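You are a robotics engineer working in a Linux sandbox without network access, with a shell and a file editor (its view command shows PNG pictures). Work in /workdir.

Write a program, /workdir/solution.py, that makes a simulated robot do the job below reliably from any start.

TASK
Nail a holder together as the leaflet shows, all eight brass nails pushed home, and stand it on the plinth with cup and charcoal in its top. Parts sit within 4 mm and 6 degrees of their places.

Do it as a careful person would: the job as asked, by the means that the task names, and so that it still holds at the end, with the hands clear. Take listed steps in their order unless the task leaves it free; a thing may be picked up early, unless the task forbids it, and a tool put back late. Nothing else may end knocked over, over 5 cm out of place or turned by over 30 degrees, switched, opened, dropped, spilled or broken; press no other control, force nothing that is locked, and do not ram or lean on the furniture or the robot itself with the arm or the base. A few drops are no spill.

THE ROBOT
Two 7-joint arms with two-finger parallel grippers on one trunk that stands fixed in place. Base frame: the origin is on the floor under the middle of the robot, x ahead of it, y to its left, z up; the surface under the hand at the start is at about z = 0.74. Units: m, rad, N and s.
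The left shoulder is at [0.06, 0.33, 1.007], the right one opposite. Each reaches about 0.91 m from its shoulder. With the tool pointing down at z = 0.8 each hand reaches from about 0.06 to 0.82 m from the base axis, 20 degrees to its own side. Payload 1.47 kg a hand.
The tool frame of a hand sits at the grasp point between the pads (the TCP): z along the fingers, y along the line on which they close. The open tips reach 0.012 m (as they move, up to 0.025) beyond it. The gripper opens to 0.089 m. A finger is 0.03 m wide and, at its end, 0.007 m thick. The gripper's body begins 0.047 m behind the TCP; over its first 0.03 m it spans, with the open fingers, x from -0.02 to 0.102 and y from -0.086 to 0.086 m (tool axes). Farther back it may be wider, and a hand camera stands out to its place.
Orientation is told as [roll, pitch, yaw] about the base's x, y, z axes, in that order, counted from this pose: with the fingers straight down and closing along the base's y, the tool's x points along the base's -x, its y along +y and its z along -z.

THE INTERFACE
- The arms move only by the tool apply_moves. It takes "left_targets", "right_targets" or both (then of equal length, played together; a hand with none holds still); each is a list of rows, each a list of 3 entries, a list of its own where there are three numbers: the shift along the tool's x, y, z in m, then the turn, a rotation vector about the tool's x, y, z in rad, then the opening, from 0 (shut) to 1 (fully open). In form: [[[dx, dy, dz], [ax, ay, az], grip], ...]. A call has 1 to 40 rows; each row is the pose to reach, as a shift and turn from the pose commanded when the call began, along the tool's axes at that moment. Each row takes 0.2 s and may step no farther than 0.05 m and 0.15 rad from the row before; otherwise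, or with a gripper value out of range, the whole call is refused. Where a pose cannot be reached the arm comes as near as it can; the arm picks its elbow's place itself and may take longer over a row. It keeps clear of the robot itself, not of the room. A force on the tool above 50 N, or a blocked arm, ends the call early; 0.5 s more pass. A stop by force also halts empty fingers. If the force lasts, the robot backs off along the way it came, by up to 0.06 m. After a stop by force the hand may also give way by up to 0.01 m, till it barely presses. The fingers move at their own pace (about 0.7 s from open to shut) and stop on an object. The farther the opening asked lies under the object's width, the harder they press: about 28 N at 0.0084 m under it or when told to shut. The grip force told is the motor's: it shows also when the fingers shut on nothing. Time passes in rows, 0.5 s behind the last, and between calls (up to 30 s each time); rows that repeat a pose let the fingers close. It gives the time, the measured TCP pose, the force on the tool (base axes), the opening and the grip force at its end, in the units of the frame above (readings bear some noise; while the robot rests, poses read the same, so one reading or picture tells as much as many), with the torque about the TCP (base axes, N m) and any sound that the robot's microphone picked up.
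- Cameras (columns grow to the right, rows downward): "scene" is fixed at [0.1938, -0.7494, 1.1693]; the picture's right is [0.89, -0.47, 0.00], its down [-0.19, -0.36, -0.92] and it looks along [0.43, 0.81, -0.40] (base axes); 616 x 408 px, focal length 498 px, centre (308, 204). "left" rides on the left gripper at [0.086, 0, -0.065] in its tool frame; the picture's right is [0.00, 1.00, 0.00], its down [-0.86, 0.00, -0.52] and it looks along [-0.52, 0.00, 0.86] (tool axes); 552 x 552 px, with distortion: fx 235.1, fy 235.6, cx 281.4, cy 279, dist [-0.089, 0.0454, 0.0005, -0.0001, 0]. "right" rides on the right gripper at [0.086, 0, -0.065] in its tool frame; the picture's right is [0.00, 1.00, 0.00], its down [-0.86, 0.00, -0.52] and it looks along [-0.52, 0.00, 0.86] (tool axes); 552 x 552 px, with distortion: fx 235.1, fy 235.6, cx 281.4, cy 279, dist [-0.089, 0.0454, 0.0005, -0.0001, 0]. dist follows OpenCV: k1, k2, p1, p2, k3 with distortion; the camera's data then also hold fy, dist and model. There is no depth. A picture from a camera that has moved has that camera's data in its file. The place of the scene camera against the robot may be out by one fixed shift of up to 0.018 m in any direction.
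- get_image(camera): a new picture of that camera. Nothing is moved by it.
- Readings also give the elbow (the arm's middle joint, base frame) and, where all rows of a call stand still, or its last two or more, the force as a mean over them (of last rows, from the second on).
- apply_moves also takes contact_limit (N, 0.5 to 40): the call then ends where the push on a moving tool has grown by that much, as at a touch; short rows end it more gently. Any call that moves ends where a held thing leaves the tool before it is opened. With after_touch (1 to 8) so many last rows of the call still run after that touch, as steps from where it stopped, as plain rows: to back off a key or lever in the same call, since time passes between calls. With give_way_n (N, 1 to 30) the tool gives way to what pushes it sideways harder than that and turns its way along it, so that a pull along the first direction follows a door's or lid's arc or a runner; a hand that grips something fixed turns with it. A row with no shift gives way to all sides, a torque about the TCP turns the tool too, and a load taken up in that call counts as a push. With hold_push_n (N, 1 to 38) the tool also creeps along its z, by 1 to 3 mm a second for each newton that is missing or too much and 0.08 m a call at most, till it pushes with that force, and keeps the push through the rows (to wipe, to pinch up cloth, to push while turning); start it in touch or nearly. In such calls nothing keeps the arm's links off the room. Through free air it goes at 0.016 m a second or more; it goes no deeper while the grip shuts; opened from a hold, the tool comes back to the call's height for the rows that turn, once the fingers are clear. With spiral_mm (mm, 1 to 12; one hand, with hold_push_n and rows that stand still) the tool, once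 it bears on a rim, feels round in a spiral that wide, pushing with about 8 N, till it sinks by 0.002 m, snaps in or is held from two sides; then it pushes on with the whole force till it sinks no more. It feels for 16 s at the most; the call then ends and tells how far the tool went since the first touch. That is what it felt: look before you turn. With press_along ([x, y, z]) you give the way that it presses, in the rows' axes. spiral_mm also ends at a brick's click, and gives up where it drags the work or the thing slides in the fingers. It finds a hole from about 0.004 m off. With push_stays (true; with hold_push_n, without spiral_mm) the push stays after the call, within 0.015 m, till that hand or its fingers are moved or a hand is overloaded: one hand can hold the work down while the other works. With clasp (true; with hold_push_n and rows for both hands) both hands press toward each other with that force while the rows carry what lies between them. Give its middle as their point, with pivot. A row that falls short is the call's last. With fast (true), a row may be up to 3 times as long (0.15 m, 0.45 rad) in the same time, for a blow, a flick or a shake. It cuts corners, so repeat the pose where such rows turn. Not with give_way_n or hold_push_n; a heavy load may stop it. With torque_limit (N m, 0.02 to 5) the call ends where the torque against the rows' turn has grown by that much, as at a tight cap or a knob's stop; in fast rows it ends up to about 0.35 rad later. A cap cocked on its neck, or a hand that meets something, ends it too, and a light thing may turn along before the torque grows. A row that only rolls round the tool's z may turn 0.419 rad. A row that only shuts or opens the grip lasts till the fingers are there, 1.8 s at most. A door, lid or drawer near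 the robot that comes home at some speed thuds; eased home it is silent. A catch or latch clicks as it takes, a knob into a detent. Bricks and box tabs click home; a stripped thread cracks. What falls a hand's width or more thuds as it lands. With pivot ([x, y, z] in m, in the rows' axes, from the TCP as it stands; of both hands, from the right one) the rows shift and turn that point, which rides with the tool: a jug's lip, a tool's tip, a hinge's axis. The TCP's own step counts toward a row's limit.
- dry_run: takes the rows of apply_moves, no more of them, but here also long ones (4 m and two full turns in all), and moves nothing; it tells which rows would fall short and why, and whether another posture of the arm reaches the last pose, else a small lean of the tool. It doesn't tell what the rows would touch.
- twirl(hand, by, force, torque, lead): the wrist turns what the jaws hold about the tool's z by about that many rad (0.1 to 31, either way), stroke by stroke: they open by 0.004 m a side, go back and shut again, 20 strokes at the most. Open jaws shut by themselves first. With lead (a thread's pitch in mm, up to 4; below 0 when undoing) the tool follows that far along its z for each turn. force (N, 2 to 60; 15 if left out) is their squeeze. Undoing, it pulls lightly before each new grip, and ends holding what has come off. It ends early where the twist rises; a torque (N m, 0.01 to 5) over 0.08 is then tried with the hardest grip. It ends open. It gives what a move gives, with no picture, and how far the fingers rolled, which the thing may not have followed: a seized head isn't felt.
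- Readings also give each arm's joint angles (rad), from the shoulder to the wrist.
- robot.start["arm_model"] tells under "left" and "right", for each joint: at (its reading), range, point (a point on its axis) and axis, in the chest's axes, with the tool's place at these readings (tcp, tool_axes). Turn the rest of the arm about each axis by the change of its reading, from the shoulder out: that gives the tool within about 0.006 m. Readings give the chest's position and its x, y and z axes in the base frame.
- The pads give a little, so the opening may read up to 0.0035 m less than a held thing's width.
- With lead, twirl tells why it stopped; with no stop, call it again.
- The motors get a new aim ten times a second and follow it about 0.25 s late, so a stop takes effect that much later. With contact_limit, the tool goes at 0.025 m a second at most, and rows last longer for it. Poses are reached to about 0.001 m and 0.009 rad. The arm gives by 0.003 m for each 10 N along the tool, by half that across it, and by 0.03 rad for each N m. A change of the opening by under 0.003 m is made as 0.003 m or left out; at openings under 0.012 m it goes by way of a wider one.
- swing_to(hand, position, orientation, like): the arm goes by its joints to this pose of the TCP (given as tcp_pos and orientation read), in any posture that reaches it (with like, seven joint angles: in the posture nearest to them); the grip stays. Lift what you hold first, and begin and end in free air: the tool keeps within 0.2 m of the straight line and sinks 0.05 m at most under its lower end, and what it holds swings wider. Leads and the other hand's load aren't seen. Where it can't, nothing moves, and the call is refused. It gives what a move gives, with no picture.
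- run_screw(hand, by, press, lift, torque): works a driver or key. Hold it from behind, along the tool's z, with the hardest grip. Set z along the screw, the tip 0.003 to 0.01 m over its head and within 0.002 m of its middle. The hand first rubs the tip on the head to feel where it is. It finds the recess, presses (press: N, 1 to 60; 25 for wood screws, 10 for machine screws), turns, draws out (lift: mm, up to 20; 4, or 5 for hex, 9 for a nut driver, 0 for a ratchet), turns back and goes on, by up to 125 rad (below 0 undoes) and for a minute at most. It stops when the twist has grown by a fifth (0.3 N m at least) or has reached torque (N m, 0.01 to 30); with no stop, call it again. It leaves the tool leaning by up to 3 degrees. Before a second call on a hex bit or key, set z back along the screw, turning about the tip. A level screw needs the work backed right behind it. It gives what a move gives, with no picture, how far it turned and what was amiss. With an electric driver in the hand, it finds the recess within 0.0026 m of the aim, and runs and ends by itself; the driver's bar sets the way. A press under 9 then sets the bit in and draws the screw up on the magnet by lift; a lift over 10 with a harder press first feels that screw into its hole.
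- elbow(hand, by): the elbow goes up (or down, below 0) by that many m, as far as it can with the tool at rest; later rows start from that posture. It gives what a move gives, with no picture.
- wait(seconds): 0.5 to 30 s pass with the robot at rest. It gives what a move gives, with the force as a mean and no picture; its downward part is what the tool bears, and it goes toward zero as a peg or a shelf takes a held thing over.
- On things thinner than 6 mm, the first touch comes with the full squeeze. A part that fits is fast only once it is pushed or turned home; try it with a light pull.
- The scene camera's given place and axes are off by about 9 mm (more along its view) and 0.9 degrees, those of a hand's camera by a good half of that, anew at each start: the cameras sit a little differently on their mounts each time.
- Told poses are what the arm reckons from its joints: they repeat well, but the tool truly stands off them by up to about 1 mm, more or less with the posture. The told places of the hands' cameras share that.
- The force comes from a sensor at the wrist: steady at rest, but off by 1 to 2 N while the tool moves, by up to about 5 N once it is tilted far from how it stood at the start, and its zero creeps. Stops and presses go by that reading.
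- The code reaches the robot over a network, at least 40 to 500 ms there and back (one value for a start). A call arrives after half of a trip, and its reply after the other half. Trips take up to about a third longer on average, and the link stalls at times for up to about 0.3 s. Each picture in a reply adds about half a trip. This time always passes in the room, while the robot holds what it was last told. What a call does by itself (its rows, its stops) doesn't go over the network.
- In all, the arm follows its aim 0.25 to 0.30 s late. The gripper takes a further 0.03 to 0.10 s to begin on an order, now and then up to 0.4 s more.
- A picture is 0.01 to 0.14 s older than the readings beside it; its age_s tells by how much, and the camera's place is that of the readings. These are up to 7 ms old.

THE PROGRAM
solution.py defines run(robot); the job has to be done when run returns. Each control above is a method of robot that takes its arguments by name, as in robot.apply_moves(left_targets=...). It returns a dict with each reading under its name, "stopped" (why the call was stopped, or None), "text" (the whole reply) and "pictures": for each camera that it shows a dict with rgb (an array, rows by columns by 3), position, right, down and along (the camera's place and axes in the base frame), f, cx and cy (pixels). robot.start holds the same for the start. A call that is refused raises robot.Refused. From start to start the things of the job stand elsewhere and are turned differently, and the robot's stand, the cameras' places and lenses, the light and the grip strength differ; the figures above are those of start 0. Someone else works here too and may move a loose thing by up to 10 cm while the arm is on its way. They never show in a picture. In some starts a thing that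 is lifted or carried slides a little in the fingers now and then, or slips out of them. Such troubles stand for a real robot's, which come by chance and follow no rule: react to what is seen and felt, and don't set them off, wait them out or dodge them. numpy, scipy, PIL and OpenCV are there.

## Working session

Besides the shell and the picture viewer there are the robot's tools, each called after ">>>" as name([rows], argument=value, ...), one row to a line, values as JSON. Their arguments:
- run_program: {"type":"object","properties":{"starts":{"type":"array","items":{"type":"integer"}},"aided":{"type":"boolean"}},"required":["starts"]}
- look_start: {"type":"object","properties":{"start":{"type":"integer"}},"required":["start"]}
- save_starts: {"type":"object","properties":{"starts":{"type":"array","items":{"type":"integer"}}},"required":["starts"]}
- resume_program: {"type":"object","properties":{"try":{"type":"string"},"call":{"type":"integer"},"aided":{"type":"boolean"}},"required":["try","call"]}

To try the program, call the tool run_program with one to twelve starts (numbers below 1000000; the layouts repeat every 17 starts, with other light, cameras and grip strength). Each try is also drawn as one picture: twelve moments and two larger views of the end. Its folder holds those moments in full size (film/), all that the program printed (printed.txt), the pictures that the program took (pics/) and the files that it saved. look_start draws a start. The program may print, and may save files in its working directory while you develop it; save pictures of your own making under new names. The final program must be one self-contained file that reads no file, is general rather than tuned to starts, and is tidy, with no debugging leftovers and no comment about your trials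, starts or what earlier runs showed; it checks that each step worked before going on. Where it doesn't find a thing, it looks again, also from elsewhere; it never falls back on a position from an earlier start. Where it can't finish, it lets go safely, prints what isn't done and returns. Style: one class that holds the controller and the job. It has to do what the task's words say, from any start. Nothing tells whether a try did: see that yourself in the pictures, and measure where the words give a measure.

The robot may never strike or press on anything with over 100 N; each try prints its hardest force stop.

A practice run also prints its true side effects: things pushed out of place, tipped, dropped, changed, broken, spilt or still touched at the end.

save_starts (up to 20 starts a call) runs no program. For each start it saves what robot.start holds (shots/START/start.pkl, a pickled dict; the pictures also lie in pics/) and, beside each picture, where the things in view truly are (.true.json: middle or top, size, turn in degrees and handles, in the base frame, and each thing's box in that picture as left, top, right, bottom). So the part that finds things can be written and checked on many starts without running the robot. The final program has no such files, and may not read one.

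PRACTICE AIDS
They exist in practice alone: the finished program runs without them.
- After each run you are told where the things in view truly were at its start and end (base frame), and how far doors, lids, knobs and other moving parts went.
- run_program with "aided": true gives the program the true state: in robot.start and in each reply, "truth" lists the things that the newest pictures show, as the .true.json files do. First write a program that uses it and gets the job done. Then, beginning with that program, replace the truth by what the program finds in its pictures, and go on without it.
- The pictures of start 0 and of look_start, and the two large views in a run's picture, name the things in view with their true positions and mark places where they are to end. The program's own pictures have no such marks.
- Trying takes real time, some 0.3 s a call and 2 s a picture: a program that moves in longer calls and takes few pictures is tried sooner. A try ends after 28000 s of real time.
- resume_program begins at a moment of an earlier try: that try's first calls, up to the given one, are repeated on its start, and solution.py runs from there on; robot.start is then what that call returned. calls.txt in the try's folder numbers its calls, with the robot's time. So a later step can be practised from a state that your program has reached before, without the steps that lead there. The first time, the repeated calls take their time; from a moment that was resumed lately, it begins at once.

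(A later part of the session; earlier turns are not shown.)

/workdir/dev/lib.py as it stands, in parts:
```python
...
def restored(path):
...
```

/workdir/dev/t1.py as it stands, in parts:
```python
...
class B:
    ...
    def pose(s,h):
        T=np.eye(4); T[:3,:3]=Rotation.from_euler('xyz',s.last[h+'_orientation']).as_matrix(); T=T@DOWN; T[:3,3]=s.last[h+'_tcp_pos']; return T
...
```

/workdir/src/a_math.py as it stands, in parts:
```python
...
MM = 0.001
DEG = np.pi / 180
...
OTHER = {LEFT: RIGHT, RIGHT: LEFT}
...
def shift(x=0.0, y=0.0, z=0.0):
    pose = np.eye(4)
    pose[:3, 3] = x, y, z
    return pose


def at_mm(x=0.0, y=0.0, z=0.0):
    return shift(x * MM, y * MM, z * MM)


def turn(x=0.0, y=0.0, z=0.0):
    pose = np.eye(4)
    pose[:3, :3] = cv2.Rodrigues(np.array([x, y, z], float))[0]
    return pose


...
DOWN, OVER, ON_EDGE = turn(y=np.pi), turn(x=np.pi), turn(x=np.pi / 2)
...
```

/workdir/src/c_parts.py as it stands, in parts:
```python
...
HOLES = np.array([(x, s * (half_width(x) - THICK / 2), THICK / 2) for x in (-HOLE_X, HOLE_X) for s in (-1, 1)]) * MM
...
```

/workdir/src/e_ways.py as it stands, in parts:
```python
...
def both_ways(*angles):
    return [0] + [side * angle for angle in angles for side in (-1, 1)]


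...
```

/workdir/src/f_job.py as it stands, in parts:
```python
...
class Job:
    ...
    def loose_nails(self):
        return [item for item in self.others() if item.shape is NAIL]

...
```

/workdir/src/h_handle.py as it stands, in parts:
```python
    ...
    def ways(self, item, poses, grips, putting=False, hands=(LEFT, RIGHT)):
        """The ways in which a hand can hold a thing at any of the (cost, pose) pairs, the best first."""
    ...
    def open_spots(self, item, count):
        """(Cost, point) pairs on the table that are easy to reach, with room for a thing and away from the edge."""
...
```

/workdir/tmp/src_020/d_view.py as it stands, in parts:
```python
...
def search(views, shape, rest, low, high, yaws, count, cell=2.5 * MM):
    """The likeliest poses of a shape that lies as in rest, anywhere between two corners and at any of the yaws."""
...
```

```bash
cd /workdir && cat > dev/pinches.py <<'EOF'
exec(open('/workdir/dev/lib.py').read())
import re
for run in sorted(glob.glob('/workdir/runs/%s*'%sys.argv[1])):
    L=open(run+'/log.txt').read().splitlines()
    for i,l in enumerate(L):
        if re.search(r'aside (nail \d+ \w+ \S+ 114|fallen nail \d+ \w+ \S+ 108)$',l):
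            print(run[-11:],l)
            for j in range(i+1,min(i+40,len(L))):
                if 'refit' in L[j]:
                    for k in L[j:j+6]: print('      ',k[:170])
                    break
EOF
python3 dev/pinches.py 029
```

```text
029_start46 #234 482s aside fallen nail 9 right 1.0312 108
       #239 520s refit fallen nail 9 0.9374 <[805.8 -11.3 744.8] [-48.6 89.9 -38.5]> by [-0.2299 -0.33 0.269] [-0.05 -0.0549 7.6772] True
       #240 522s   . move r <[765.2 -14 811.5] [0.1 39.8 -175.5]> e [-0.4 0.4 0.2] F [-2.2 -1 -0.2] w 17.5 0.1
       #241 526s   . move r <[799.6 -11.4 769] [0.1 39.8 -175.5]> e [-1.2 0.2 3.3] F [-2.5 -1.7 -0.2] w 17.5 0 stopped in row 11 (right hand): CONTACT
       #242 528s   . move r <[799.1 -11.6 768.8] [0 39.8 -175.5]> e [0.4 0.2 0.5] F [-1.9 -0.4 1.2] w 8.9 24.8
       #243 531s   . move r <[800.7 -11.3 834.4] [0.1 39.8 -175.5]> e [-0.1 0.3 0.2] F [-2.4 -1 -0.8] w 8.9 25.3
       #244 534s   . move r <[800.6 -11.4 864.1] [0.1 39.7 -175.5]> e [-0.2 0.2 -0.1] F [-2 -1.5 -0.3] w 8.9 25.6
029_start47 #577 1156s aside nail 8 right 1.0566 114
       #582 1196s refit nail 8 0.9458 <[779.3 -93.4 744.3] [38.9 89.9 114.1]> by [-0.1112 -1.4207 -0.1588] [0.0544 0.0243 0.077] True
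       #583 1199s   . move r <[777.5 -97.5 809.3] [-0.1 40.2 -106.6]> e [-0.4 -0.4 0.1] F [-0.2 0.2 -1.5] w 17 0.1
       #584 1203s   . move r <[778.3 -97.2 768.7] [-0.1 40.2 -106.6]> e [0.4 -0.1 3] F [-0.1 -0.1 -0.5] w 17 0 stopped in row 10 (right hand): CONTACT
       #585 1204s   . move r <[778.3 -97.2 768.6] [-0.1 40.2 -106.6]> e [0.4 -0.1 -0.1] F [-0.4 -0.1 -1.5] w 9.3 23.2
       #586 1206s   . move r <[777.9 -96.8 809] [-0.1 40.2 -106.6]> e [0 0.3 -0.2] F [-0.3 0 -1.4] w 9.3 22.4
       #587 1211s   . swing r <[584.5 -167.8 846.4] [0.9 39.7 -69.4]> e [-0.4 0.3 -0.4] F [-0.4 -0.4 -0.7] w 9.3 22.7 q [-0.2 0.6 0.4 1.7 0.5 1.1 -2.1]
029_start50 #132 250s aside nail 5 right 3.3942 114
       #137 287s refit nail 5 0.8883 <[640 -93.4 744.2] [-72.3 90 80.5]> by [-1.0135 -0.7584 -0.3279] [0.0046 -0.0008 0.0233] True
       #138 289s   . move r <[639.7 -103.1 831.6] [0.1 -0.5 -78.2]> e [-0.2 0.7 -0.1] F [0.1 -0.8 0.3] w 22.6 0
       #139 294s   . move r <[640.4 -103 764.9] [0.1 -0.5 -78.1]> e [0.5 0.8 1.7] F [-1.2 -0.8 2.8] w 22.6 0.3
       #140 294s   . move r <[640.8 -102.7 764.6] [0.1 -0.4 -78.1]> e [0.9 1.1 1.4] F [-0.6 -0.4 3.5] w 8.2 27.7
       #141 297s   . move r <[640 -103.4 812.2] [0.1 -0.5 -78.1]> e [0.1 0.4 0.5] F [-0.4 -0.5 -0.2] w 8.2 28
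       #142 300s   . move r <[640.1 -103.4 851.1] [0 -0.5 -78.1]> e [0.2 0.4 -0.6] F [0.2 -0.5 -0.4] w 7.4 27.7
029_start53 #132 258s aside nail 6 left 11.8435 114
       #136 296s refit nail 6 0.9334 <[632.7 103.4 745.1] [-90.4 90 152.1]> by [-0.1615 -0.4424 0.6026] [0.0152 0.0293 -0.7324] True
       #137 297s   . move l <[641.2 94.3 867.3] [-0.1 5.3 0.2]> e [-0 0.1 0.2] F [0.2 -0.1 0.2] w 35.5 0.1
       #138 301s   . move l <[641.3 94.5 791.3] [-0.3 5.3 0.2]> e [0.1 0.3 27.7] F [0.3 0.1 0] w 35.5 0 stopped in row 5 (left hand): CONTACT
       #139 303s   . move l <[641.1 94.3 866.9] [-0.1 5.3 0.2]> e [-0.1 0.1 -0.2] F [0.3 0.1 -0.2] w 35.5 0
       #139 303s TROUBLE the left hand met something 
       #139 303s === STATE 139 trouble
029_start53 #170 355s aside nail 5 right 8.5452 114
       #176 395s refit nail 5 0 <[599.8 13.6 744.5] [11.1 90 0]> by [0 0 0] [0 0 0] True
       #176 395s TROUBLE the nail 5 isn't where it was 
       #176 395s === STATE 176 trouble
       #177 397s   . move r <[608.2 4.1 831.1] [-0.3 -1.8 -89.5]> e [-0.3 0.1 -0.6] F [-0.4 0.8 -0.5] w 88.5 0
       #178 399s   . swing r <[419.7 -300.3 960] [-0.1 -0.1 -89.9]> e [-0.3 -0.3 0] F [0 0.6 -0.8] w 88.5 0 q [0.2 -0.4 -0.1 2.4 -0 1.1 -1.5]
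       #179 405s   . swing l <[654.9 31.9 928.3] [-5.9 10.4 124.3]> e [0.6 -0.8 0.3] F [0 0.2 0.2] w 88.5 0.1 q [0.4 0.6 0.1 1.5 -0.1 0.9 -0.5]
029_start53 #207 450s aside fallen nail 10 right 8.2234 108
       #212 488s refit fallen nail 10 0.954 <[599.6 13.9 744.4] [10.1 90 -4]> by [-0.1398 0.1451 -0.0835] [-0 -0.0002 -1.2362] True
       #213 489s   . move r <[609.1 6.7 815.9] [-0 -0.4 100.6]> e [0.1 -0 -0.1] F [-0.1 0.2 -0.4] w 34.8 0.1
       #214 494s   . move r <[609 7 764.2] [-0 -0.4 100.6]> e [-0 0.3 1.7] F [0.2 0.6 0.1] w 34.8 0.1 stopped in row 11 (right hand): CONTACT
       #215 495s   . move r <[612.3 4.5 768.4] [-0.4 -0.3 100.3]> e [3.3 -2.2 4.2] F [1.4 -2.6 4.3] w 0 22.9
       #216 496s   . move r <[611.8 4.8 768.8] [-0.5 -0.3 100.3]> e [2.8 -1.9 4.6] F [-0.5 0.8 0.6] w 34.8 0
       #216 496s TROUBLE the right hand missed the fallen nail 10 
029_start53 #277 635s aside fallen nail 12 left 12.2736 108
       #281 673s refit fallen nail 12 0.9484 <[632.7 103.7 744.6] [-6.5 90 -124.3]> by [0.3303 -0.0429 0.0586] [-0.0005 0.0004 -0.8645] True
       #282 675s   . move l <[641.8 98.4 872.5] [0.2 5.1 0.1]> e [0.3 -0.1 0.5] F [-0.4 -0.3 0.2] w 34.8 0.1
       #283 679s   . move l <[641.3 98.9 791.5] [0.3 5.1 0.1]> e [-0.2 0.4 28] F [-0.8 0.4 1.1] w 34.8 0.1 stopped in row 5 (left hand): CONTACT
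       #284 680s   . move l <[641.7 98.8 872.1] [0.2 5 0.1]> e [0.2 0.3 0.1] F [0.1 -0.1 0.2] w 34.8 0.2
       #284 680s TROUBLE the left hand met something 
       #284 680s === STATE 284 trouble
029_start53 #364 818s aside fallen nail 13 left 12.0863 108
       #368 854s refit fallen nail 13 0.9337 <[632.4 103.3 744.5] [-42.8 90 -159.8]> by [0.2518 -0.9152 -0.0226] [-0.0096 0.0263 0.4245] True
       #369 856s   . move l <[641.5 97.6 867.5] [0 5 -0.1]> e [0 0.3 0.2] F [0.3 -0.1 0.1] w 30.7 0.1
       #370 860s   . move l <[641.5 97.1 791.7] [0 4.9 -0.1]> e [0 -0.2 27.9] F [0.3 -0.4 0.5] w 30.7 0.1 stopped in row 5 (left hand): CONTACT
       #371 861s   . move l <[641.3 97.7 867.3] [-0.1 5 -0.2]> e [-0.2 0.4 0] F [0 -0.3 -0.4] w 30.7 0
       #371 861s TROUBLE the left hand met something 
       #371 861s === STATE 371 trouble
029_start53 #401 908s aside fallen nail 14 left 12.273 108
       #406 949s refit fallen nail 14 0.9412 <[633 103.7 744.6] [-88.2 90 154]> by [0.6999 -0.1431 0.1461] [0.0144 0.03 -0.5672] True
       #407 950s   . move l <[641.8 97.2 867.6] [0.2 5.2 0.2]> e [0.3 0.2 0.3] F [0.2 -0.1 0.2] w 31.2 0.1
       #408 954s   . move l <[642.2 96.9 791.4] [0.2 5.2 0.3]> e [0.7 -0.1 27.6] F [0.2 -0.5 0.1] w 31.2 0 stopped in row 5 (left hand): CONTACT
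       #409 956s   . move l <[642.2 96.9 868.1] [0.1 5.2 0.2]> e [0.7 -0.1 0.8] F [-0.1 0 -0.2] w 31.2 0.1
       #409 956s TROUBLE the left hand met something 
       #409 956s === STATE 409 trouble
029_start53 #508 1166s aside fallen nail 17 left 11.8668 108
       #513 1207s refit fallen nail 17 0.9506 <[632.7 103.4 744.5] [31 89.9 -86.1]> by [0.4849 -0.6556 -0.0433] [-0.0603 -0.0034 1.3048] True
       #514 1209s   . move l <[649.4 96.1 862.1] [0 5 -0.1]> e [-0.6 0.3 0.2] F [0.2 -0.4 0.1] w 30.5 0
       #515 1213s   . move l <[644.3 96.1 791.5] [0.1 5 -0.1]> e [2.8 0.3 27.7] F [-1 -0.4 0.6] w 30.5 0.1 stopped in row 5 (left hand): CONTACT
       #516 1214s   . move l <[649.8 95.4 862.3] [0 5 -0.1]> e [-0.2 -0.4 0.4] F [0.2 -0.3 -0.2] w 30.5 0
       #516 1214s TROUBLE the left hand met something 
       #516 1214s === STATE 516 trouble
029_start53 #546 1266s aside fallen nail 18 left 11.5468 108
       #551 1307s refit fallen nail 18 0.9388 <[632.7 103.4 745] [-118.8 89.9 123.3]> by [0.3467 -0.5237 0.458] [0.0593 0.0389 -0.0377] True
       #552 1308s   . move l <[641.5 96.2 866.6] [0 5.1 0.2]> e [0.1 -0.1 -0.7] F [-0.1 -0.2 0.3] w 30.7 0
       #553 1312s   . move l <[640.7 96.6 791.5] [0.1 5.1 0.3]> e [-0.7 0.3 27.7] F [-0.7 0.1 1.1] w 30.7 0.1 stopped in row 5 (left hand): CONTACT
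       #554 1314s   . move l <[641.7 96.3 867.8] [0 5.1 0.2]> e [0.3 -0 0.5] F [0.2 0 0.2] w 30.7 0
       #554 1314s TROUBLE the left hand met something 
       #554 1314s === STATE 554 trouble
029_start53 #582 1361s aside fallen nail 19 left 12.3404 108
       #586 1399s refit fallen nail 19 0.9587 <[632.7 103.9 744.5] [0.2 90 -116.6]> by [0.3285 0.1881 -0.0067] [-0.0008 0.0004 0.2727] True
       #587 1401s   . move l <[650.5 96.5 862] [-0.4 5.7 0.5]> e [-0.1 0.3 0.2] F [0.4 0 0] w 34 0
       #588 1405s   . move l <[643.6 95.5 791.2] [-0.3 5.8 0.5]> e [2.6 -0.4 27.4] F [-0.3 0 1.3] w 34 0.1 stopped in row 5 (left hand): CONTACT
       #589 1406s   . move l <[650.1 96.5 861.6] [-0.4 5.8 0.5]> e [-0.5 0.3 -0.2] F [0.1 0.1 -0.2] w 34 0.1
       #589 1406s TROUBLE the left hand met something 
       #589 1406s === STATE 589 trouble
029_start54 #542 990s aside fallen nail 10 right 4.1295 108
       #544 1024s refit fallen nail 10 0.967 <[454.7 -179.4 744.5] [-64.2 90 17.5]> by [-0.3547 -0.4373 0.0404] [0.0112 -0.0357 -0.0196] True
       #545 1026s   . move r <[443 -178.2 806.6] [0.2 0.4 -155.3]> e [-0 0.5 -0] F [-0.2 0.1 0.3] w 25.5 0 stops so far: 1, the hardest at 63 N
       #546 1030s   . move r <[443.2 -178.8 765.4] [0.1 0.4 -155.3]> e [0.2 -0.1 2.3] F [-0.3 0 0.6] w 25.5 0.2 stops so far: 1, the hardest at 63 N stopped in row 10 (right han
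       #547 1031s   . move r <[443.1 -178.9 765.4] [0.2 0.4 -155.3]> e [0.1 -0.2 0] F [-0.4 0 0.3] w 8.1 27.7 stops so far: 1, the hardest at 63 N
       #548 1033s   . move r <[443.5 -178.8 807.2] [0.2 0.4 -155.3]> e [0.5 -0.1 0.6] F [-0.2 -0.2 0.1] w 8.1 28.1 stops so far: 1, the hardest at 63 N
       #549 1037s   . swing r <[463 -91.1 795.7] [0.1 0.2 -65.4]> e [0.8 0 -0.2] F [-0.3 0.1 0.3] w 8.1 28.4 q [0.4 0.3 0.1 2.2 -0.1 0.6 -1.4] stops so far: 1, the hardest at 63
029_start56 #516 1086s aside nail 7 right 14.6369 114
       #519 1120s refit nail 7 0.969 <[364.3 -322.7 745] [52.5 90 -134.1]> by [0.9912 0.1982 0.4683] [-0.0231 0.023 1.5824] True
       #520 1122s   . move r <[354.5 -335.6 806.3] [-0.1 -0.1 -89.8]> e [0.1 0.1 0.1] F [0.8 -0.1 0.3] w 31.9 0
       #521 1126s   . move r <[354.2 -335.9 764.9] [-0.1 -0.1 -89.8]> e [-0.2 -0.2 2.2] F [0.7 -0.1 0.1] w 31.9 0.1 stopped in row 10 (right hand): CONTACT
       #522 1127s   . move r <[354.4 -335.9 765.1] [0 -0.1 -89.8]> e [-0 -0.2 0.2] F [0.9 -0.3 0.5] w 4.4 22.2
       #523 1130s   . move r <[354.4 -335.6 806.2] [0 -0.1 -89.8]> e [-0 0.1 0] F [0.7 0.1 -0.4] w 4.4 22.4
       #524 1134s   . swing l <[420.1 170.4 960.8] [0.1 0.3 -179.8]> e [0.1 0.4 0.8] F [-0.5 0.1 0] w 0 19.8 q [0.4 -0.2 0 2.3 0 1.1 0.4]
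029_start59 #205 383s aside nail 4 left 3.389 114
       #209 421s refit nail 4 0.948 <[465.2 149.4 745.2] [-110.7 90 -46.8]> by [0.8164 1.2063 0.7105] [-0.0143 -0.0132 1.0134] True
       #210 422s   . move l <[453.3 149.2 822.2] [-0.1 -0 12.4]> e [0 -0.1 0.6] F [0.5 0 -0.1] w 23.2 0
       #211 427s   . move l <[453.8 149.1 765.2] [-0.1 -0 12.4]> e [0.5 -0.2 2.1] F [0.5 -0.2 0.5] w 23.2 0.1 stopped in row 11 (left hand): CONTACT
       #212 428s   . move l <[453.8 149.1 765.1] [-0.1 -0 12.4]> e [0.5 -0.2 -0.1] F [0.3 -0.3 0] w 8 25.9
       #213 430s   . move l <[452.8 149.3 806.8] [-0.1 -0 12.4]> e [-0.5 -0 0.2] F [0.3 -0.2 -0.3] w 8 25.5
       #214 433s   . move l <[443.6 153.8 823.7] [-0.2 -0.1 12.4]> e [0.1 -0 0.2] F [0.2 -0.4 -0.1] w 8 26.2
029_start63 #235 488s aside fallen nail 9 right 1.3913 108
       #240 526s refit fallen nail 9 0.928 <[801.5 -19.8 744.1] [-79.2 90 -96]> by [-1.0618 -0.6067 -0.377] [-0.0324 0.0036 0.6967] True
       #241 529s   . move r <[798.5 -19.2 874.4] [0 37.5 178.3]> e [0.3 -0.1 0] F [1 0.3 0.8] w 17.6 0.1
       #242 535s   . move r <[798.7 -18.8 769.2] [0 37.5 178.3]> e [0.5 0.3 3.3] F [0.9 0.3 2] w 17.6 0 stopped in row 13 (right hand): CONTACT
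       #243 536s   . move r <[798.6 -19 769.1] [0.1 37.5 178.3]> e [0.4 0.1 -0.1] F [1 0.5 1.1] w 9.2 27.6
       #244 540s   . move r <[797.8 -19.3 834.3] [0 37.5 178.3]> e [-0.4 -0.2 -0.1] F [1.1 0.3 0.6] w 9.2 27.8
       #245 543s   . move r <[797.9 -19 864.1] [0.1 37.4 178.3]> e [-0.3 0.1 -0.3] F [1.4 0.3 0.8] w 9.2 27.8
029_start70 #133 258s aside nail 6 left 11.5529 114
       #137 295s refit nail 6 0.9346 <[634.2 102.8 745.5] [-10.8 90 -128.9]> by [0.0518 -0.4984 0.998] [-0.0308 0.024 -2.0304] True
       #138 296s   . move l <[642.5 94.4 867.2] [0.1 4.8 0.3]> e [-0.1 0 0.2] F [-0.3 -0.7 0] w 33.6 0.2
       #139 300s   . move l <[642.4 94.8 793.2] [0 4.8 0.2]> e [-0.2 0.4 29.7] F [-0.8 -0.4 1.4] w 33.6 0 stopped in row 5 (left hand): CONTACT
       #140 302s   . move l <[642.3 94.9 866.8] [0.1 4.9 0.3]> e [-0.3 0.5 -0.2] F [-0.3 -0.5 -0.3] w 33.6 0
       #140 302s TROUBLE the left hand met something 
       #140 302s === STATE 140 trouble
029_start70 #169 344s aside fallen nail 9 left 11.7585 108
       #173 383s refit fallen nail 9 0.9386 <[634.3 102.8 744.7] [-143.2 90 98.4]> by [1.2343 -0.5289 0.21] [0.0238 0.0037 -1.0519] True
       #174 385s   . move l <[642.4 95.4 867.5] [-0.1 4.8 -0.1]> e [-0.3 -0.2 0.3] F [-0.3 -0.4 0.3] w 32.8 0
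       #175 389s   . move l <[642.4 95.8 793.2] [-0 4.8 -0.1]> e [-0.3 0.2 29.5] F [-0.7 -0.6 1.1] w 32.8 0 stopped in row 5 (left hand): CONTACT
       #176 390s   . move l <[642.2 96.1 866.6] [-0.2 4.8 -0.1]> e [-0.5 0.5 -0.6] F [-0.4 -0.8 -0.5] w 32.8 0.1
       #176 390s TROUBLE the left hand met something 
       #176 390s === STATE 176 trouble
029_start70 #205 433s aside nail 8 right 8.2465 114
       #211 472s refit nail 8 0 <[611.6 10.1 744.8] [59.5 90 52]> by [10.7047 -3.107 0.257] [0.0272 -0.023 4.2741] True
       #211 472s TROUBLE the nail 8 isn't where it was 
       #211 472s === STATE 211 trouble
       #212 474s   . move r <[609.9 5.4 830.9] [-0.3 -0.4 -81.5]> e [-0.3 -0.2 -0.3] F [0.5 0 -1] w 88.8 0.1
       #213 476s   . swing r <[419.1 -300.6 960.5] [-0.1 -0 179.9]> e [-0.9 -0.6 0.5] F [0.4 -0.1 -0.7] w 88.8 0 q [0.1 -0.4 0 2.4 0 1.1 0.1]
       #214 480s   . swing l <[602.8 52.8 913.8] [10.1 21.7 179.2]> e [0.7 -1 -0.3] F [-0.5 -0.4 -0.4] w 88.4 0.1 q [0.4 0.3 0.1 2 -0.1 0.4 0.5]
029_start70 #358 826s aside fallen nail 10 left 12.0635 108
       #362 864s refit fallen nail 10 0.9385 <[634 103.3 744.4] [178.3 90 61.2]> by [0.8634 0.0459 -0.1487] [0.012 -0.0064 -1.3178] True
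       #363 866s   . move l <[642.2 96.7 867.4] [0.1 4.6 0.3]> e [-0.5 0 0.2] F [-0.1 -0.1 0.2] w 31.6 0.1
       #364 870s   . move l <[643.1 97 793] [0.2 4.6 0.3]> e [0.4 0.3 29.3] F [-0.8 0 1.2] w 31.6 0 stopped in row 5 (left hand): CONTACT
       #365 871s   . move l <[642.5 97 866.9] [-0 4.6 0.3]> e [-0.2 0.3 -0.3] F [-0.1 0 -0.5] w 31.6 0.1
       #365 871s TROUBLE the left hand met something 
       #365 871s === STATE 365 trouble
029_start70 #447 1006s aside fallen nail 15 left 11.734 108
       #451 1043s refit fallen nail 15 0.9332 <[634.2 103.2 744.8] [-68.1 89.9 173.7]> by [0.9397 0.1749 0.2626] [0.009 0.09 -1.1905] True
       #452 1044s   . move l <[642.7 94.7 867.3] [-0 4.4 0.3]> e [0 -0.3 0.2] F [0.2 -0.3 0] w 32.4 0.2
       #453 1048s   . move l <[642.8 94.8 792.5] [-0.1 4.4 0.2]> e [0.1 -0.2 28.9] F [0.1 0.3 -0.6] w 32.4 0.1 stopped in row 5 (left hand): CONTACT
       #454 1050s   . move l <[642.5 95.1 867.7] [-0 4.4 0.3]> e [-0.2 0.1 0.6] F [-0.2 -0.1 0.2] w 32.4 0.1
       #454 1050s TROUBLE the left hand met something 
       #454 1050s === STATE 454 trouble
029_start70 #483 1091s aside fallen nail 14 left 2.4377 108
       #487 1125s refit fallen nail 14 0.9233 <[580.2 -12.7 744.8] [-169.9 90 -106.5]> by [-0.0843 -0.2394 0.3008] [-0.0328 0.0107 3.2582] True
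       #488 1126s   . move l <[589.4 -2.3 806.3] [0.1 1.1 -89.7]> e [-0.1 0.2 0.2] F [-0.1 -0.1 -0.1] w 35.6 0
       #489 1130s   . move l <[589.8 -2.5 764.9] [0.1 1.1 -89.7]> e [0.3 -0 2.3] F [0.1 -0.5 0.7] w 35.6 0 stopped in row 10 (left hand): CONTACT
       #490 1132s   . move l <[589.9 -2.4 765.3] [0.1 1.1 -89.7]> e [0.4 0.1 0.4] F [0.5 0 1] w 8.8 28
       #491 1134s   . move l <[589.6 -2.4 806.1] [0.1 1.1 -89.7]> e [0.1 0.1 -0] F [0.4 -0.4 0] w 8.8 28
       #492 1138s   . swing r <[330.5 -579 1009.5] [0.1 -0.1 135]> e [0.5 1 -0.5] F [1.5 -0.2 -1.5] w 8 0 q [-0.7 -0.4 -0.1 2.3 -0 1.2 0.1]
029_start70 #587 1308s aside fallen nail 16 left 11.99 108
       #591 1345s refit fallen nail 16 0.9439 <[633.9 103.2 744.7] [44.2 89.9 -73.6]> by [0.6843 -0.0053 0.198] [-0.0747 -0.0226 -0.7401] True
       #592 1347s   . move l <[642.5 96 866.9] [0.1 4.8 0.2]> e [-0.2 0.1 -0.2] F [0.2 -0.5 -0.1] w 32.8 0
       #593 1351s   . move l <[642.6 96.5 792.9] [0.2 4.8 0.2]> e [-0.1 0.6 29.3] F [-0.4 -0.3 1.1] w 32.8 0 stopped in row 5 (left hand): CONTACT
       #594 1352s   . move l <[642.5 95.8 867.7] [0.1 4.8 0.2]> e [-0.2 -0.1 0.6] F [-0.1 -0.1 0.1] w 32.8 0
       #594 1352s TROUBLE the left hand met something 
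       #594 1352s === STATE 594 trouble
029_start70 #623 1392s aside fallen nail 18 left 11.3262 108
       #628 1432s refit fallen nail 18 0.9303 <[634.6 103 744.6] [7.2 89.9 -113.1]> by [1.5474 -0.1416 0.1165] [-0.0774 0.0309 -2.7528] True
       #629 1434s   . move l <[642.6 96.6 867.4] [0 4.9 0.1]> e [0.1 0.4 0.2] F [0.5 -0.5 0] w 32.4 0
       #630 1438s   . move l <[642.7 96.1 793] [0.1 4.9 0.1]> e [0.2 -0.1 29.3] F [0.1 -0.2 0.5] w 32.4 0.2 stopped in row 5 (left hand): CONTACT
       #631 1440s   . move l <[642.7 96.5 867.7] [0 4.9 0.1]> e [0.2 0.3 0.5] F [0.4 -0.6 -0.2] w 32.4 0
       #631 1440s TROUBLE the left hand met something 
       #631 1440s === STATE 631 trouble
```

```bash
cd /workdir && dev/G 029_start46 100 600 200 | grep -v "  press\|push?\|pinch?\|refit\|peck\|in hand\|hole" | head -120
```

```text
#124 253s pushed to [-0.20 -0.19 14.95] [-0.8 0.6 1.5]
#137 274s pressed to 3.32 [-0.5 0.6 0.8] True
#138 275s fetch nail 5 right 0.3 g15 left 0.0 g1
#178 350s pushed to [-0.23 0.76 12.88] [-0.5 1.3 -0.8]
#191 372s pressed to 3.31 [-0.7 0.5 2.4] True
#234 482s fallen nail 0.24 [807.74 -9.81 744.5] 0.87 <[806.1 -11 744.5] [-2.5 90 0]>
#234 482s aside fallen nail 9 right 1.03 108
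#269 581s fallen nail 0.26 [574.80 -260.46 744.5] 0.89 <[573.4 -259.1 744.5] [81.4 90 0]>
#269 581s aside fallen nail 10 right 2.02 24
#299 649s fallen nail 0.24 [573.41 -260.46 744.5] 0.89 <[574 -259.1 744.5] [83.2 90 0]>
#299 649s aside fallen nail 11 right 2.02 25
#329 721s fallen nail 0.24 [574.69 -260.46 744.5] 0.89 <[573.9 -260 744.5] [83 90 0]>
#329 721s aside fallen nail 12 right 2.02 25
#359 789s fallen nail 0.25 [574.69 -260.46 744.5] 0.89 <[574.2 -260.4 744.5] [84.6 90 0]>
#359 789s aside fallen nail 13 right 2.02 24
#389 855s fallen nail 0.23 [573.68 -258.96 744.5] 0.88 <[574.3 -258.8 744.5] [84.4 90 0]>
#389 855s TROUBLE there is no way to hold the fallen nail 14 
#391 870s aside nail 4 right 0.17 14
#421 933s fallen nail 0.23 [644.55 -258.96 744.5] 0.93 <[642.6 -259 744.5] [-26.4 90 0]>
#421 933s aside fallen nail 15 right 2.12 24
#451 1000s fallen nail 0.23 [644.54 -258.96 744.5] 0.94 <[642.8 -259 744.5] [-26.3 90 0]>
#451 1000s aside fallen nail 16 right 2.12 24
#481 1071s fallen nail 0.22 [644.82 -257.46 744.5] 0.94 <[643.8 -259.2 744.5] [-70.8 90 0]>
#481 1071s aside fallen nail 17 right 2.01 24
#511 1145s fallen nail 0.23 [644.64 -257.46 744.5] 0.95 <[643.6 -259.1 744.5] [-70.9 90 0]>
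#511 1145s aside fallen nail 18 right 2.01 24
#541 1222s fallen nail 0.24 [644.71 -258.96 744.5] 0.95 <[643.5 -259.9 744.5] [-70.9 90 0]>
#541 1222s aside fallen nail 19 right 2.01 24
#571 1289s fallen nail 0.21 [642.95 -258.96 744.5] 0.93 <[644.5 -259 744.5] [-160.6 90 0]>
#571 1289s TROUBLE there is no way to hold the fallen nail 20 
#571 1289s fetch nail 1 left 3.7 g66 right 1.0 g24 left 1.9 g3
#594 1354s refused 3 <[566.3 94.8 883.3] [-82.2 -49.7 164.5]> [-0.50 1.21 1.23 1.88 1.41 0.35 -0.31]
```

```bash
cd /workdir && cat dev/lib.py | sed -n 1,80p; ls runs/029_start46/state*
```

```text
import glob,pickle,sys,time,os
for f in sorted(glob.glob('/workdir/src/[a-z]_*.py')): pass
exec(''.join(open(f).read() for f in sorted(glob.glob('/workdir/src/[a-z]_*.py'))))
np.set_printoptions(suppress=True,linewidth=200)
def load(run): return [pickle.load(open(f,'rb')) for f in sorted(glob.glob(run+'/p[0-9]*.pkl'))]
def overlay(view,items,S=600,pad=15,gamma=0.7,others=(),window=None,spacing=2*MM):
    uv=[]; sol=sum((solids_at(s,p) for s,p in items),[])+list(others)
    for s,p in items:
        sm=edge_samples(s,spacing); i=visible_edges(view,sm,p,sol); uv.append(project(view,carry(p,sm.points[i])))
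    uv=np.vstack(uv) if uv else np.zeros((0,2))
    if window is not None: c=np.array(window[:2]); h=window[2]
    elif len(uv): c=(uv.min(0)+uv.max(0))/2; h=(uv.max(0)-uv.min(0)).max()/2+pad
    else: c=np.array([276,276]); h=276
    k=S/(2*h); im=cv2.warpAffine((255*(view.rgb[:,:,::-1]/255.)**gamma).astype(np.uint8),np.array([[k,0,-(c[0]-h)*k],[0,k,-(c[1]-h)*k]]),(S,S),flags=cv2.INTER_CUBIC)
    for q in (uv-c+h)*k: cv2.circle(im,(int(q[0]*8),int(q[1]*8)),7,(255,255,0),-1,cv2.LINE_AA,3)
    return im
def sheet(ims,cols,name='tmp/m.png',labels=None):
    ims=[np.ascontiguousarray(i) for i in ims]
    if labels is not None:
        for i,l in zip(ims,labels): cv2.putText(i,str(l),(4,16),0,0.5,(0,255,255),1,cv2.LINE_AA)
    H=max(i.shape[0] for i in ims); W=max(i.shape[1] for i in ims)
    ims=[cv2.copyMakeBorder(i,0,H-i.shape[0],0,W-i.shape[1],0) for i in ims]
    while len(ims)%cols: ims.append(np.zeros_like(ims[0]))
    cv2.imwrite('/workdir/'+name,np.vstack([np.hstack(ims[i:i+cols]) for i in range(0,len(ims),cols)]))
def shapefit(make,par,pose,views,spread,mount=None,reaches=(5,4,3,2,2,1.5,1.5),perview=False,others=(),pspread=3.0):
    names=list(par); p0=np.array([par[n] for n in names],float); n=len(names)
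    base=make(**par); sm=edge_samples(base,2*MM); E=base.edges[sm.edge]
    sp=np.r_[spread,[pspread*MM]*n,[0.005]*3+[0.01]*3 if mount is not None else [1e-7]*6,([0.0003]*3+[0.001]*3)*len(views) if perview else []]
    x=np.zeros(len(sp)); cams=[v.camera.copy() for v in views]; cache={}
    def shp(x):
        key=x[6:6+n].tobytes()
        if key not in cache: cache[key]=make(**dict(zip(names,p0+x[6:6+n]/MM)))
        return cache[key]
    def pts(x):
        C=shp(x).corners; return carry(pose@nudge(x),C[E[:,0]]*(1-sm.part)+C[E[:,1]]*sm.part)
    def cam(x,k): return cams[k]@nudge(x[6+n:12+n])@(nudge(x[12+n+6*k:]) if perview else np.eye(4))
    for reach in reaches:
        P=pts(x); T=pose@nudge(x); obs=[]; sm.points=carry(inverse(T),P)
        for k,v in enumerate(views):
            v.camera=cam(x,k); i=visible_edges(v,sm,T,solids_at(shp(x),T)+list(others))
            if len(i): obs.append((k,i)+find_edges(v,P[i],sm.along[i]@T[:3,:3].T,reach))
        def mis(x):
            P=pts(x); return np.concatenate([dot(project(views[k],P[i],cam(x,k))-f,a) for k,i,f,a,w in obs])
        w=np.concatenate([o[4] for o in obs]); x=solve(mis,w,sp,reach*0.6,x); r=mis(x)
    print('n',len(r),'score',(w*np.exp(-r*r)).mean().round(3),'med',np.median(abs(r[w>0.5])).round(3))
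    for k,v in enumerate(views): v.camera=cam(x,k)
    out={k:round(float(v),2) for k,v in zip(names,p0+x[6:6+n]/MM)}; T=pose@nudge(x)
    print(out,(T[:3,3]/MM).round(1),(rotvec(T)/DEG).round(2)); 
    if mount is not None: print('mount',(x[6+n:12+n]*1000).round(2))
    return out,T
MOUNT = shift(0.0868, 0.0007, -0.0643) @ turn(y=-31.1 * DEG) @ turn(z=90 * DEG)
def survey_run(s): return sorted(glob.glob('/workdir/runs/00[567]_start%d'%s))[-1]
def all_truth(P):
    out=[]
    for p in P:
        for t in p['truth'] or []:
            if not any(t['name']==u['name'] and norm(np.array(t['centre'])-u['centre'])<0.004 for u in out): out.append(t)
    return out
def view_of(p,corr=None,margin=None):
    v=make_view(p,inverse(p['tool'])@told_camera(p),inverse(told_camera(p))@p['camera'] if corr is None else corr,p['width'],(margin or 2.5)*MM); v.hand=p['cam']
    if 'widths' in p: o=OTHER[v.hand]; v.partner=solids_of([hand_at(p['aim'][o],p['widths'][o])])
    return v
def survey(s):
    P=load(survey_run(s)); C=pickle.load(open('/workdir/tmp/cal.pkl','rb'))[s]
    return [view_of(p,C[p['cam']][1]) for p in P],C[LEFT][0],all_truth(P)
def true_things(T,J):
    o=[('jig',JIG,J)]
    for t in T:
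        c=t['centre']; B=shift(c[0],c[1],0.74); y=t.get('yaw',0)*DEG; n=t['name']
        if n=='small plinth': o.append(('plinth',PLINTH,B@turn(z=y)))
        if n=='tin cup': o.append(('cup',CUP,B@turn(z=y)))
        if n=='charcoal tablet': o.append(('charcoal',CHARCOAL,B))
        if n=='nail block': o.append(('nail block',NAIL_BLOCK,B@turn(z=y+np.pi/2)))
        if n=='slotted block': o.append(('slotted',SLOTTED_BLOCK,B@turn(z=y)))
        if n=='panel rest': o.append(('rack',RACK,B@turn(z=y+np.pi/2)))
        if n=='leaflet': o.append(('leaflet',LEAFLET,B@turn(z=y+np.pi/2)@shift(-0.0975)))
        if n=='drilled side panel': o.append(('side',SIDE_PANEL,B@turn(z=y+np.pi)@SIDE_REST))
        if n=='drilled keyhole panel': o.append(('face',FACE_PANEL,B@turn(z=y+np.pi)@FACE_REST))
    return o
def known_solids(s,V,J,T):
runs/029_start46/state0025.pkl
runs/029_start46/state0044.pkl
runs/029_start46/state0062.pkl
runs/029_start46/state0079.pkl
runs/029_start46/state0138.pkl
runs/029_start46/state0192.pkl
runs/029_start46/state0389.pkl
runs/029_start46/state0571.pkl
runs/029_start46/state0646.pkl
runs/029_start46/state0723.pkl
runs/029_start46/state0756.pkl
runs/029_start46/state0772.pkl
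runs/029_start46/state0789.pkl
runs/029_start46/state0865.pkl
runs/029_start46/state0938.pkl
runs/029_start46/state1029.pkl
runs/029_start46/state1133.pkl
runs/029_start46/state1314.pkl
runs/029_start46/state1460.pkl
runs/029_start46/state1467.pkl
runs/029_start46/state1504.pkl
runs/029_start46/state1547.pkl
runs/029_start46/state1565.pkl
```

```bash
cd /workdir && sed -n 80,140p dev/lib.py; cat > dev/t_loop.py <<'EOF'
exec(open('/workdir/dev/lib.py').read())
self=restored('/workdir/runs/'+sys.argv[1])
panel=self.things[sys.argv[2]]; hole=HOLES[int(sys.argv[3])]
mouth = panel.pose @ shift(*hole) @ OVER
targets = [(abs(yaw) / 40, mouth @ turn(z=(side + yaw) * DEG) @ at_mm(z=-10)) for side in (-90, 90) for yaw in both_ways(15, 30)]
print(mouth[:3,3])
for n in self.loose_nails():
    gi=lambda g:[g is k for k in n.kind.all_grips].index(True)
    print(n.name,(n.pose[:3,3]/MM).round(),[(w.hand[0],gi(w.grip),round(w.cost,1)) for h in OTHER for w in self.ways(n,[(0,n.pose@t) for t in n.kind.twins],n.kind.all_grips,hands=[h])[:3]])
print([(w.hand[0],gi(w.grip),round(w.cost,1)) for h in OTHER for w in self.ways(n,targets,n.kind.grips,True,[h])[:4]])
EOF
python3 dev/t_loop.py 029_start46/state0389.pkl "keyhole panel 1" 2
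```

```text
def known_solids(s,V,J,T):
    O=true_things(T,J)
    if not any(o[0]=='leaflet' for o in O):
        c=J[:2,3]; p=search(V,LEAFLET,shift(z=0.74),c+(0.05,-0.15),c+(0.25,0.15),np.arange(-10,11,2)*DEG,1,5*MM)[0][1]
        O.append(('leaflet',LEAFLET,fit_pose(V,LEAFLET,p,[0.01,0.01,0.001,0.002,0.002,0.1],solids_at(JIG,J))[0]))
    return O,sum((solids_at(o[1],o[2]) for o in O),[])
class _Fake:
    def __init__(s,n): s.start=pickle.load(open('/workdir/shots/%d/start.pkl'%n,'rb'))
def offline_job(s):
    self=Job(_Fake(s)); O=pickle.load(open('/workdir/tmp/O%d.pkl'%s,'rb')); n={}
    SH={'jig':JIG,'plinth':PLINTH,'cup':CUP,'charcoal':CHARCOAL,'nail block':NAIL_BLOCK,'slotted':SLOTTED_BLOCK,'rack':RACK,'leaflet':LEAFLET,'side':SIDE_PANEL,'face':FACE_PANEL}
    for k,p in O:
        n[k]=n.get(k,0)+1
        self.note({'side':'side panel %d'%n[k],'face':'keyhole panel %d'%n[k],'slotted':'slotted block'}.get(k,k),SH[k],p@CHARCOAL_REST if k=='charcoal' else p)
    self.note('borders',BORDERS,self.things['jig'].pose)
    for i,p in enumerate(pickle.load(open('/workdir/tmp/N%d.pkl'%s,'rb'))): self.note('nail %d'%(i+1),NAIL,p)
    return self
Job.log=lambda *a:None
def eul(p): return '%s %s'%((p[:3,3]/MM).round(),(Rotation.from_matrix((p@DOWN)[:3,:3]).as_euler('xyz')/DEG).round())
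def restored(path):
    import io
    d = {k: v for k, v in globals().items() if isinstance(v, SimpleNamespace) and k.isupper()}
    for k, v in KINDS.items():
        d['kind ' + k] = v
        for i, g in enumerate(v.all_grips): d['grip %s %d' % (k, i)] = g
    class U(pickle.Unpickler):
        def persistent_load(s, k): return d[k]
    self = Job.__new__(Job); vars(self).update(U(open(path,'rb')).load()); return self
[0.78243382 0.20445875 0.84090218]
nail 1 [553. -25. 745.] [('l', 14, np.float64(0.0)), ('l', 15, np.float64(0.0)), ('l', 18, np.float64(0.7)), ('r', 14, np.float64(0.0)), ('r', 15, np.float64(0.0)), ('r', 18, np.float64(0.7))]
nail 3 [596.  43. 745.] [('l', 30, np.float64(2.0)), ('l', 32, np.float64(2.3)), ('l', 42, np.float64(2.9)), ('r', 30, np.float64(2.0)), ('r', 32, np.float64(2.3)), ('r', 42, np.float64(2.9))]
nail 4 [ 635. -242.  745.] [('r', 15, np.float64(0.0)), ('r', 14, np.float64(0.2)), ('r', 19, np.float64(0.7))]
nail 6 [651.  -9. 745.] [('l', 30, np.float64(2.1)), ('l', 54, np.float64(3.0)), ('l', 31, np.float64(3.2)), ('r', 30, np.float64(2.0)), ('r', 31, np.float64(2.0)), ('r', 54, np.float64(3.0))]
nail 8 [610. 202. 745.] [('l', 30, np.float64(2.5)), ('l', 54, np.float64(2.9)), ('l', 32, np.float64(3.0))]
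fallen nail 14 [ 574. -259.  744.] [('r', 24, np.float64(2.0)), ('r', 25, np.float64(2.0)), ('r', 27, np.float64(2.3))]
[('l', 4, np.float64(1.9)), ('l', 3, np.float64(1.9)), ('l', 3, np.float64(2.2)), ('l', 4, np.float64(2.2))]
```

```bash
cd /workdir && cat > dev/t_spots.py <<'EOF'
exec(open('/workdir/dev/lib.py').read())
self=restored('/workdir/runs/'+sys.argv[1])
n=self.loose_nails()[-1]
for k,t in self.things.items(): print(k,(t.pose[:3,3]/MM).round())
print([(round(c,1),(p/MM).round()) for c,p in self.open_spots(n,8)])
EOF
python3 dev/t_spots.py 029_start46/state0389.pkl; python3 dev/t_loop.py 029_start46/state1314.pkl "keyhole panel 2" 3;  python3 dev/t_spots.py 029_start46/state1314.pkl | tail -1; cat src/a_math.py | sed -n 95,164p
```

```text
table [  0.   0. 740.]
jig [733. 171. 740.]
borders [733. 171. 740.]
leaflet [850. 142. 743.]
keyhole panel 2 [743. 431. 764.]
plinth [742. -64. 739.]
nail block [ 612. -119.  739.]
cup [ 900. -221.  739.]
charcoal [ 757. -245.  747.]
rack [734. 492. 740.]
slotted block [586. 385. 740.]
nail 1 [553. -25. 745.]
nail 3 [596.  43. 745.]
nail 4 [ 635. -242.  745.]
nail 6 [651.  -9. 745.]
nail 8 [610. 202. 745.]
side panel 1 [733. 284. 803.]
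side panel 2 [733. 209. 803.]
keyhole panel 1 [733. 246. 834.]
fallen nail 14 [ 574. -259.  744.]
[(np.float64(4.7), array([ 574., -259.,  740.])), (np.float64(5.0), array([ 674., -299.,  740.])), (np.float64(5.2), array([ 713., -179.,  740.])), (np.float64(5.3), array([563., 131., 740.])), (np.float64(6.5), array([ 783., -169.,  740.])), (np.float64(6.9), array([563., 251., 740.])), (np.float64(7.6), array([ 804., -299.,  740.])), (np.float64(7.6), array([553.,  61., 740.]))]
[0.78340661 0.13853338 0.84096402]
fallen nail 27 [ 614. -259.  744.] [('r', 25, np.float64(2.0)), ('r', 24, np.float64(2.0)), ('r', 27, np.float64(2.3))]
[('l', 3, np.float64(2.4)), ('l', 4, np.float64(2.4)), ('l', 4, np.float64(2.7)), ('l', 3, np.float64(2.7))]
[(np.float64(4.0), array([ 614., -259.,  740.])), (np.float64(4.1), array([563.,  21., 740.])), (np.float64(4.8), array([563.,  91., 740.])), (np.float64(4.9), array([ 684., -269.,  740.])), (np.float64(5.2), array([ 713., -179.,  740.])), (np.float64(5.7), array([ 554., -299.,  740.])), (np.float64(5.7), array([563., 161., 740.])), (np.float64(6.5), array([ 783., -169.,  740.]))]
    return SimpleNamespace(at=np.array(model["at"]), range=np.array(model["range"]), tool=chest @ tool,
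                           point=carry(chest, model["point"]), axis=unit(np.array(model["axis"]) @ chest[:3, :3].T))


def hinge(arm, joint, angles):
    """The motions of one joint turned by each of the angles."""
    out = np.tile(np.eye(4), (len(angles), 1, 1))
    skew = np.cross(np.eye(3), arm.axis[joint])
    out[:, :3, :3] += np.sin(angles)[:, None, None] * skew + (1 - np.cos(angles))[:, None, None] * (skew @ skew)
    out[:, :3, 3] = arm.point[joint] - out[:, :3, :3] @ arm.point[joint]
    return out


def each(motions, point):
    return motions[:, :3, :3] @ point + motions[:, :3, 3]


def forward(arm, postures):
    """Tool poses, elbows and wrists for rows of joint angles."""
    change = np.atleast_2d(postures) - arm.at
    chain = list(itertools.accumulate((hinge(arm, j, change[:, j]) for j in range(7)), np.matmul))
    return chain[6] @ arm.tool, each(chain[2], arm.point[3]), each(chain[3], arm.point[4])


def longest(arm):
    return norm(arm.point[3] - arm.point[0]) + norm(arm.point[4] - arm.point[3])


def overreach(arm, pose):
    """By how much the arm is too short for a pose."""
    wrist, shoulder = carry(inverse(arm.tool), arm.point[4]), carry(inverse(pose), arm.point[0])
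    return np.hypot(norm(shoulder[:2]) - norm(wrist[:2]), shoulder[2] - wrist[2]) - longest(arm)


def angle_about(axis, a, b):
    return np.arctan2(dot(np.cross(a, b), axis), dot(a, b) - dot(a, axis) * dot(b, axis))


def two_hinges(first, second, a, b, branch):
    """Angles about two axes at right angles that take a to b, and whether there are any."""
    along_first, along_second = dot(b, first), dot(a, second)
    rest = dot(b, b) - along_first ** 2 - along_second ** 2
    between = (along_first[:, None] * first + along_second[:, None] * second
               + (branch * np.sqrt(np.maximum(rest, 0)))[:, None] * np.cross(first, second))
    return angle_about(first, between, b), angle_about(second, a, between), rest >= 0


def postures_for(arm, pose, count=180):
    """Rows of joint angles that reach the pose, spread over the arm's self-motion."""
    shoulder, elbow, wrist = arm.point[0], arm.point[3], arm.point[4]
    last = np.linspace(*arm.range[6], count) - arm.at[6]
    six = pose @ inverse(arm.tool) @ hinge(arm, 6, -last)
    upper, fore = shoulder - elbow, wrist - elbow
    cosine = (dot(upper, upper) + dot(fore, fore) - norm(each(six, wrist) - shoulder) ** 2) / (2 * norm(upper) * norm(fore))
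    pick = np.repeat(np.flatnonzero(abs(cosine) < 1), 4)
    if not len(pick):
        return np.zeros((0, 7))
    six, q = six[pick], np.zeros((len(pick), 7))
    bend = angle_about(arm.axis[3], upper, fore)
    q[:, 6], q[:, 3] = last[pick], np.sign(bend) * np.arccos(cosine[pick]) - bend
    q[:, 5], q[:, 4], good = two_hinges(-arm.axis[5], -arm.axis[4], each(hinge(arm, 3, -q[:, 3]), shoulder) - wrist,
                                        each(np.linalg.inv(six), shoulder) - wrist, np.resize([1, 1, -1, -1], len(q)))
    ball = (six @ hinge(arm, 5, -q[:, 5]) @ hinge(arm, 4, -q[:, 4]) @ hinge(arm, 3, -q[:, 3]))[:, :3, :3]
    q[:, 0], q[:, 1], _ = two_hinges(arm.axis[0], arm.axis[1], np.tile(arm.axis[2], (len(q), 1)),
                                     ball @ arm.axis[2], np.resize([1, -1], len(q)))
    rest = (hinge(arm, 1, -q[:, 1]) @ hinge(arm, 0, -q[:, 0]))[:, :3, :3] @ ball
    q[:, 2] = angle_about(arm.axis[2], arm.axis[1], rest @ arm.axis[1])
    middle = arm.range.mean(1)
    q = wrap(q + arm.at - middle) + middle
    return q[good & (q > arm.range[:, 0]).all(1) & (q < arm.range[:, 1]).all(1)]
```

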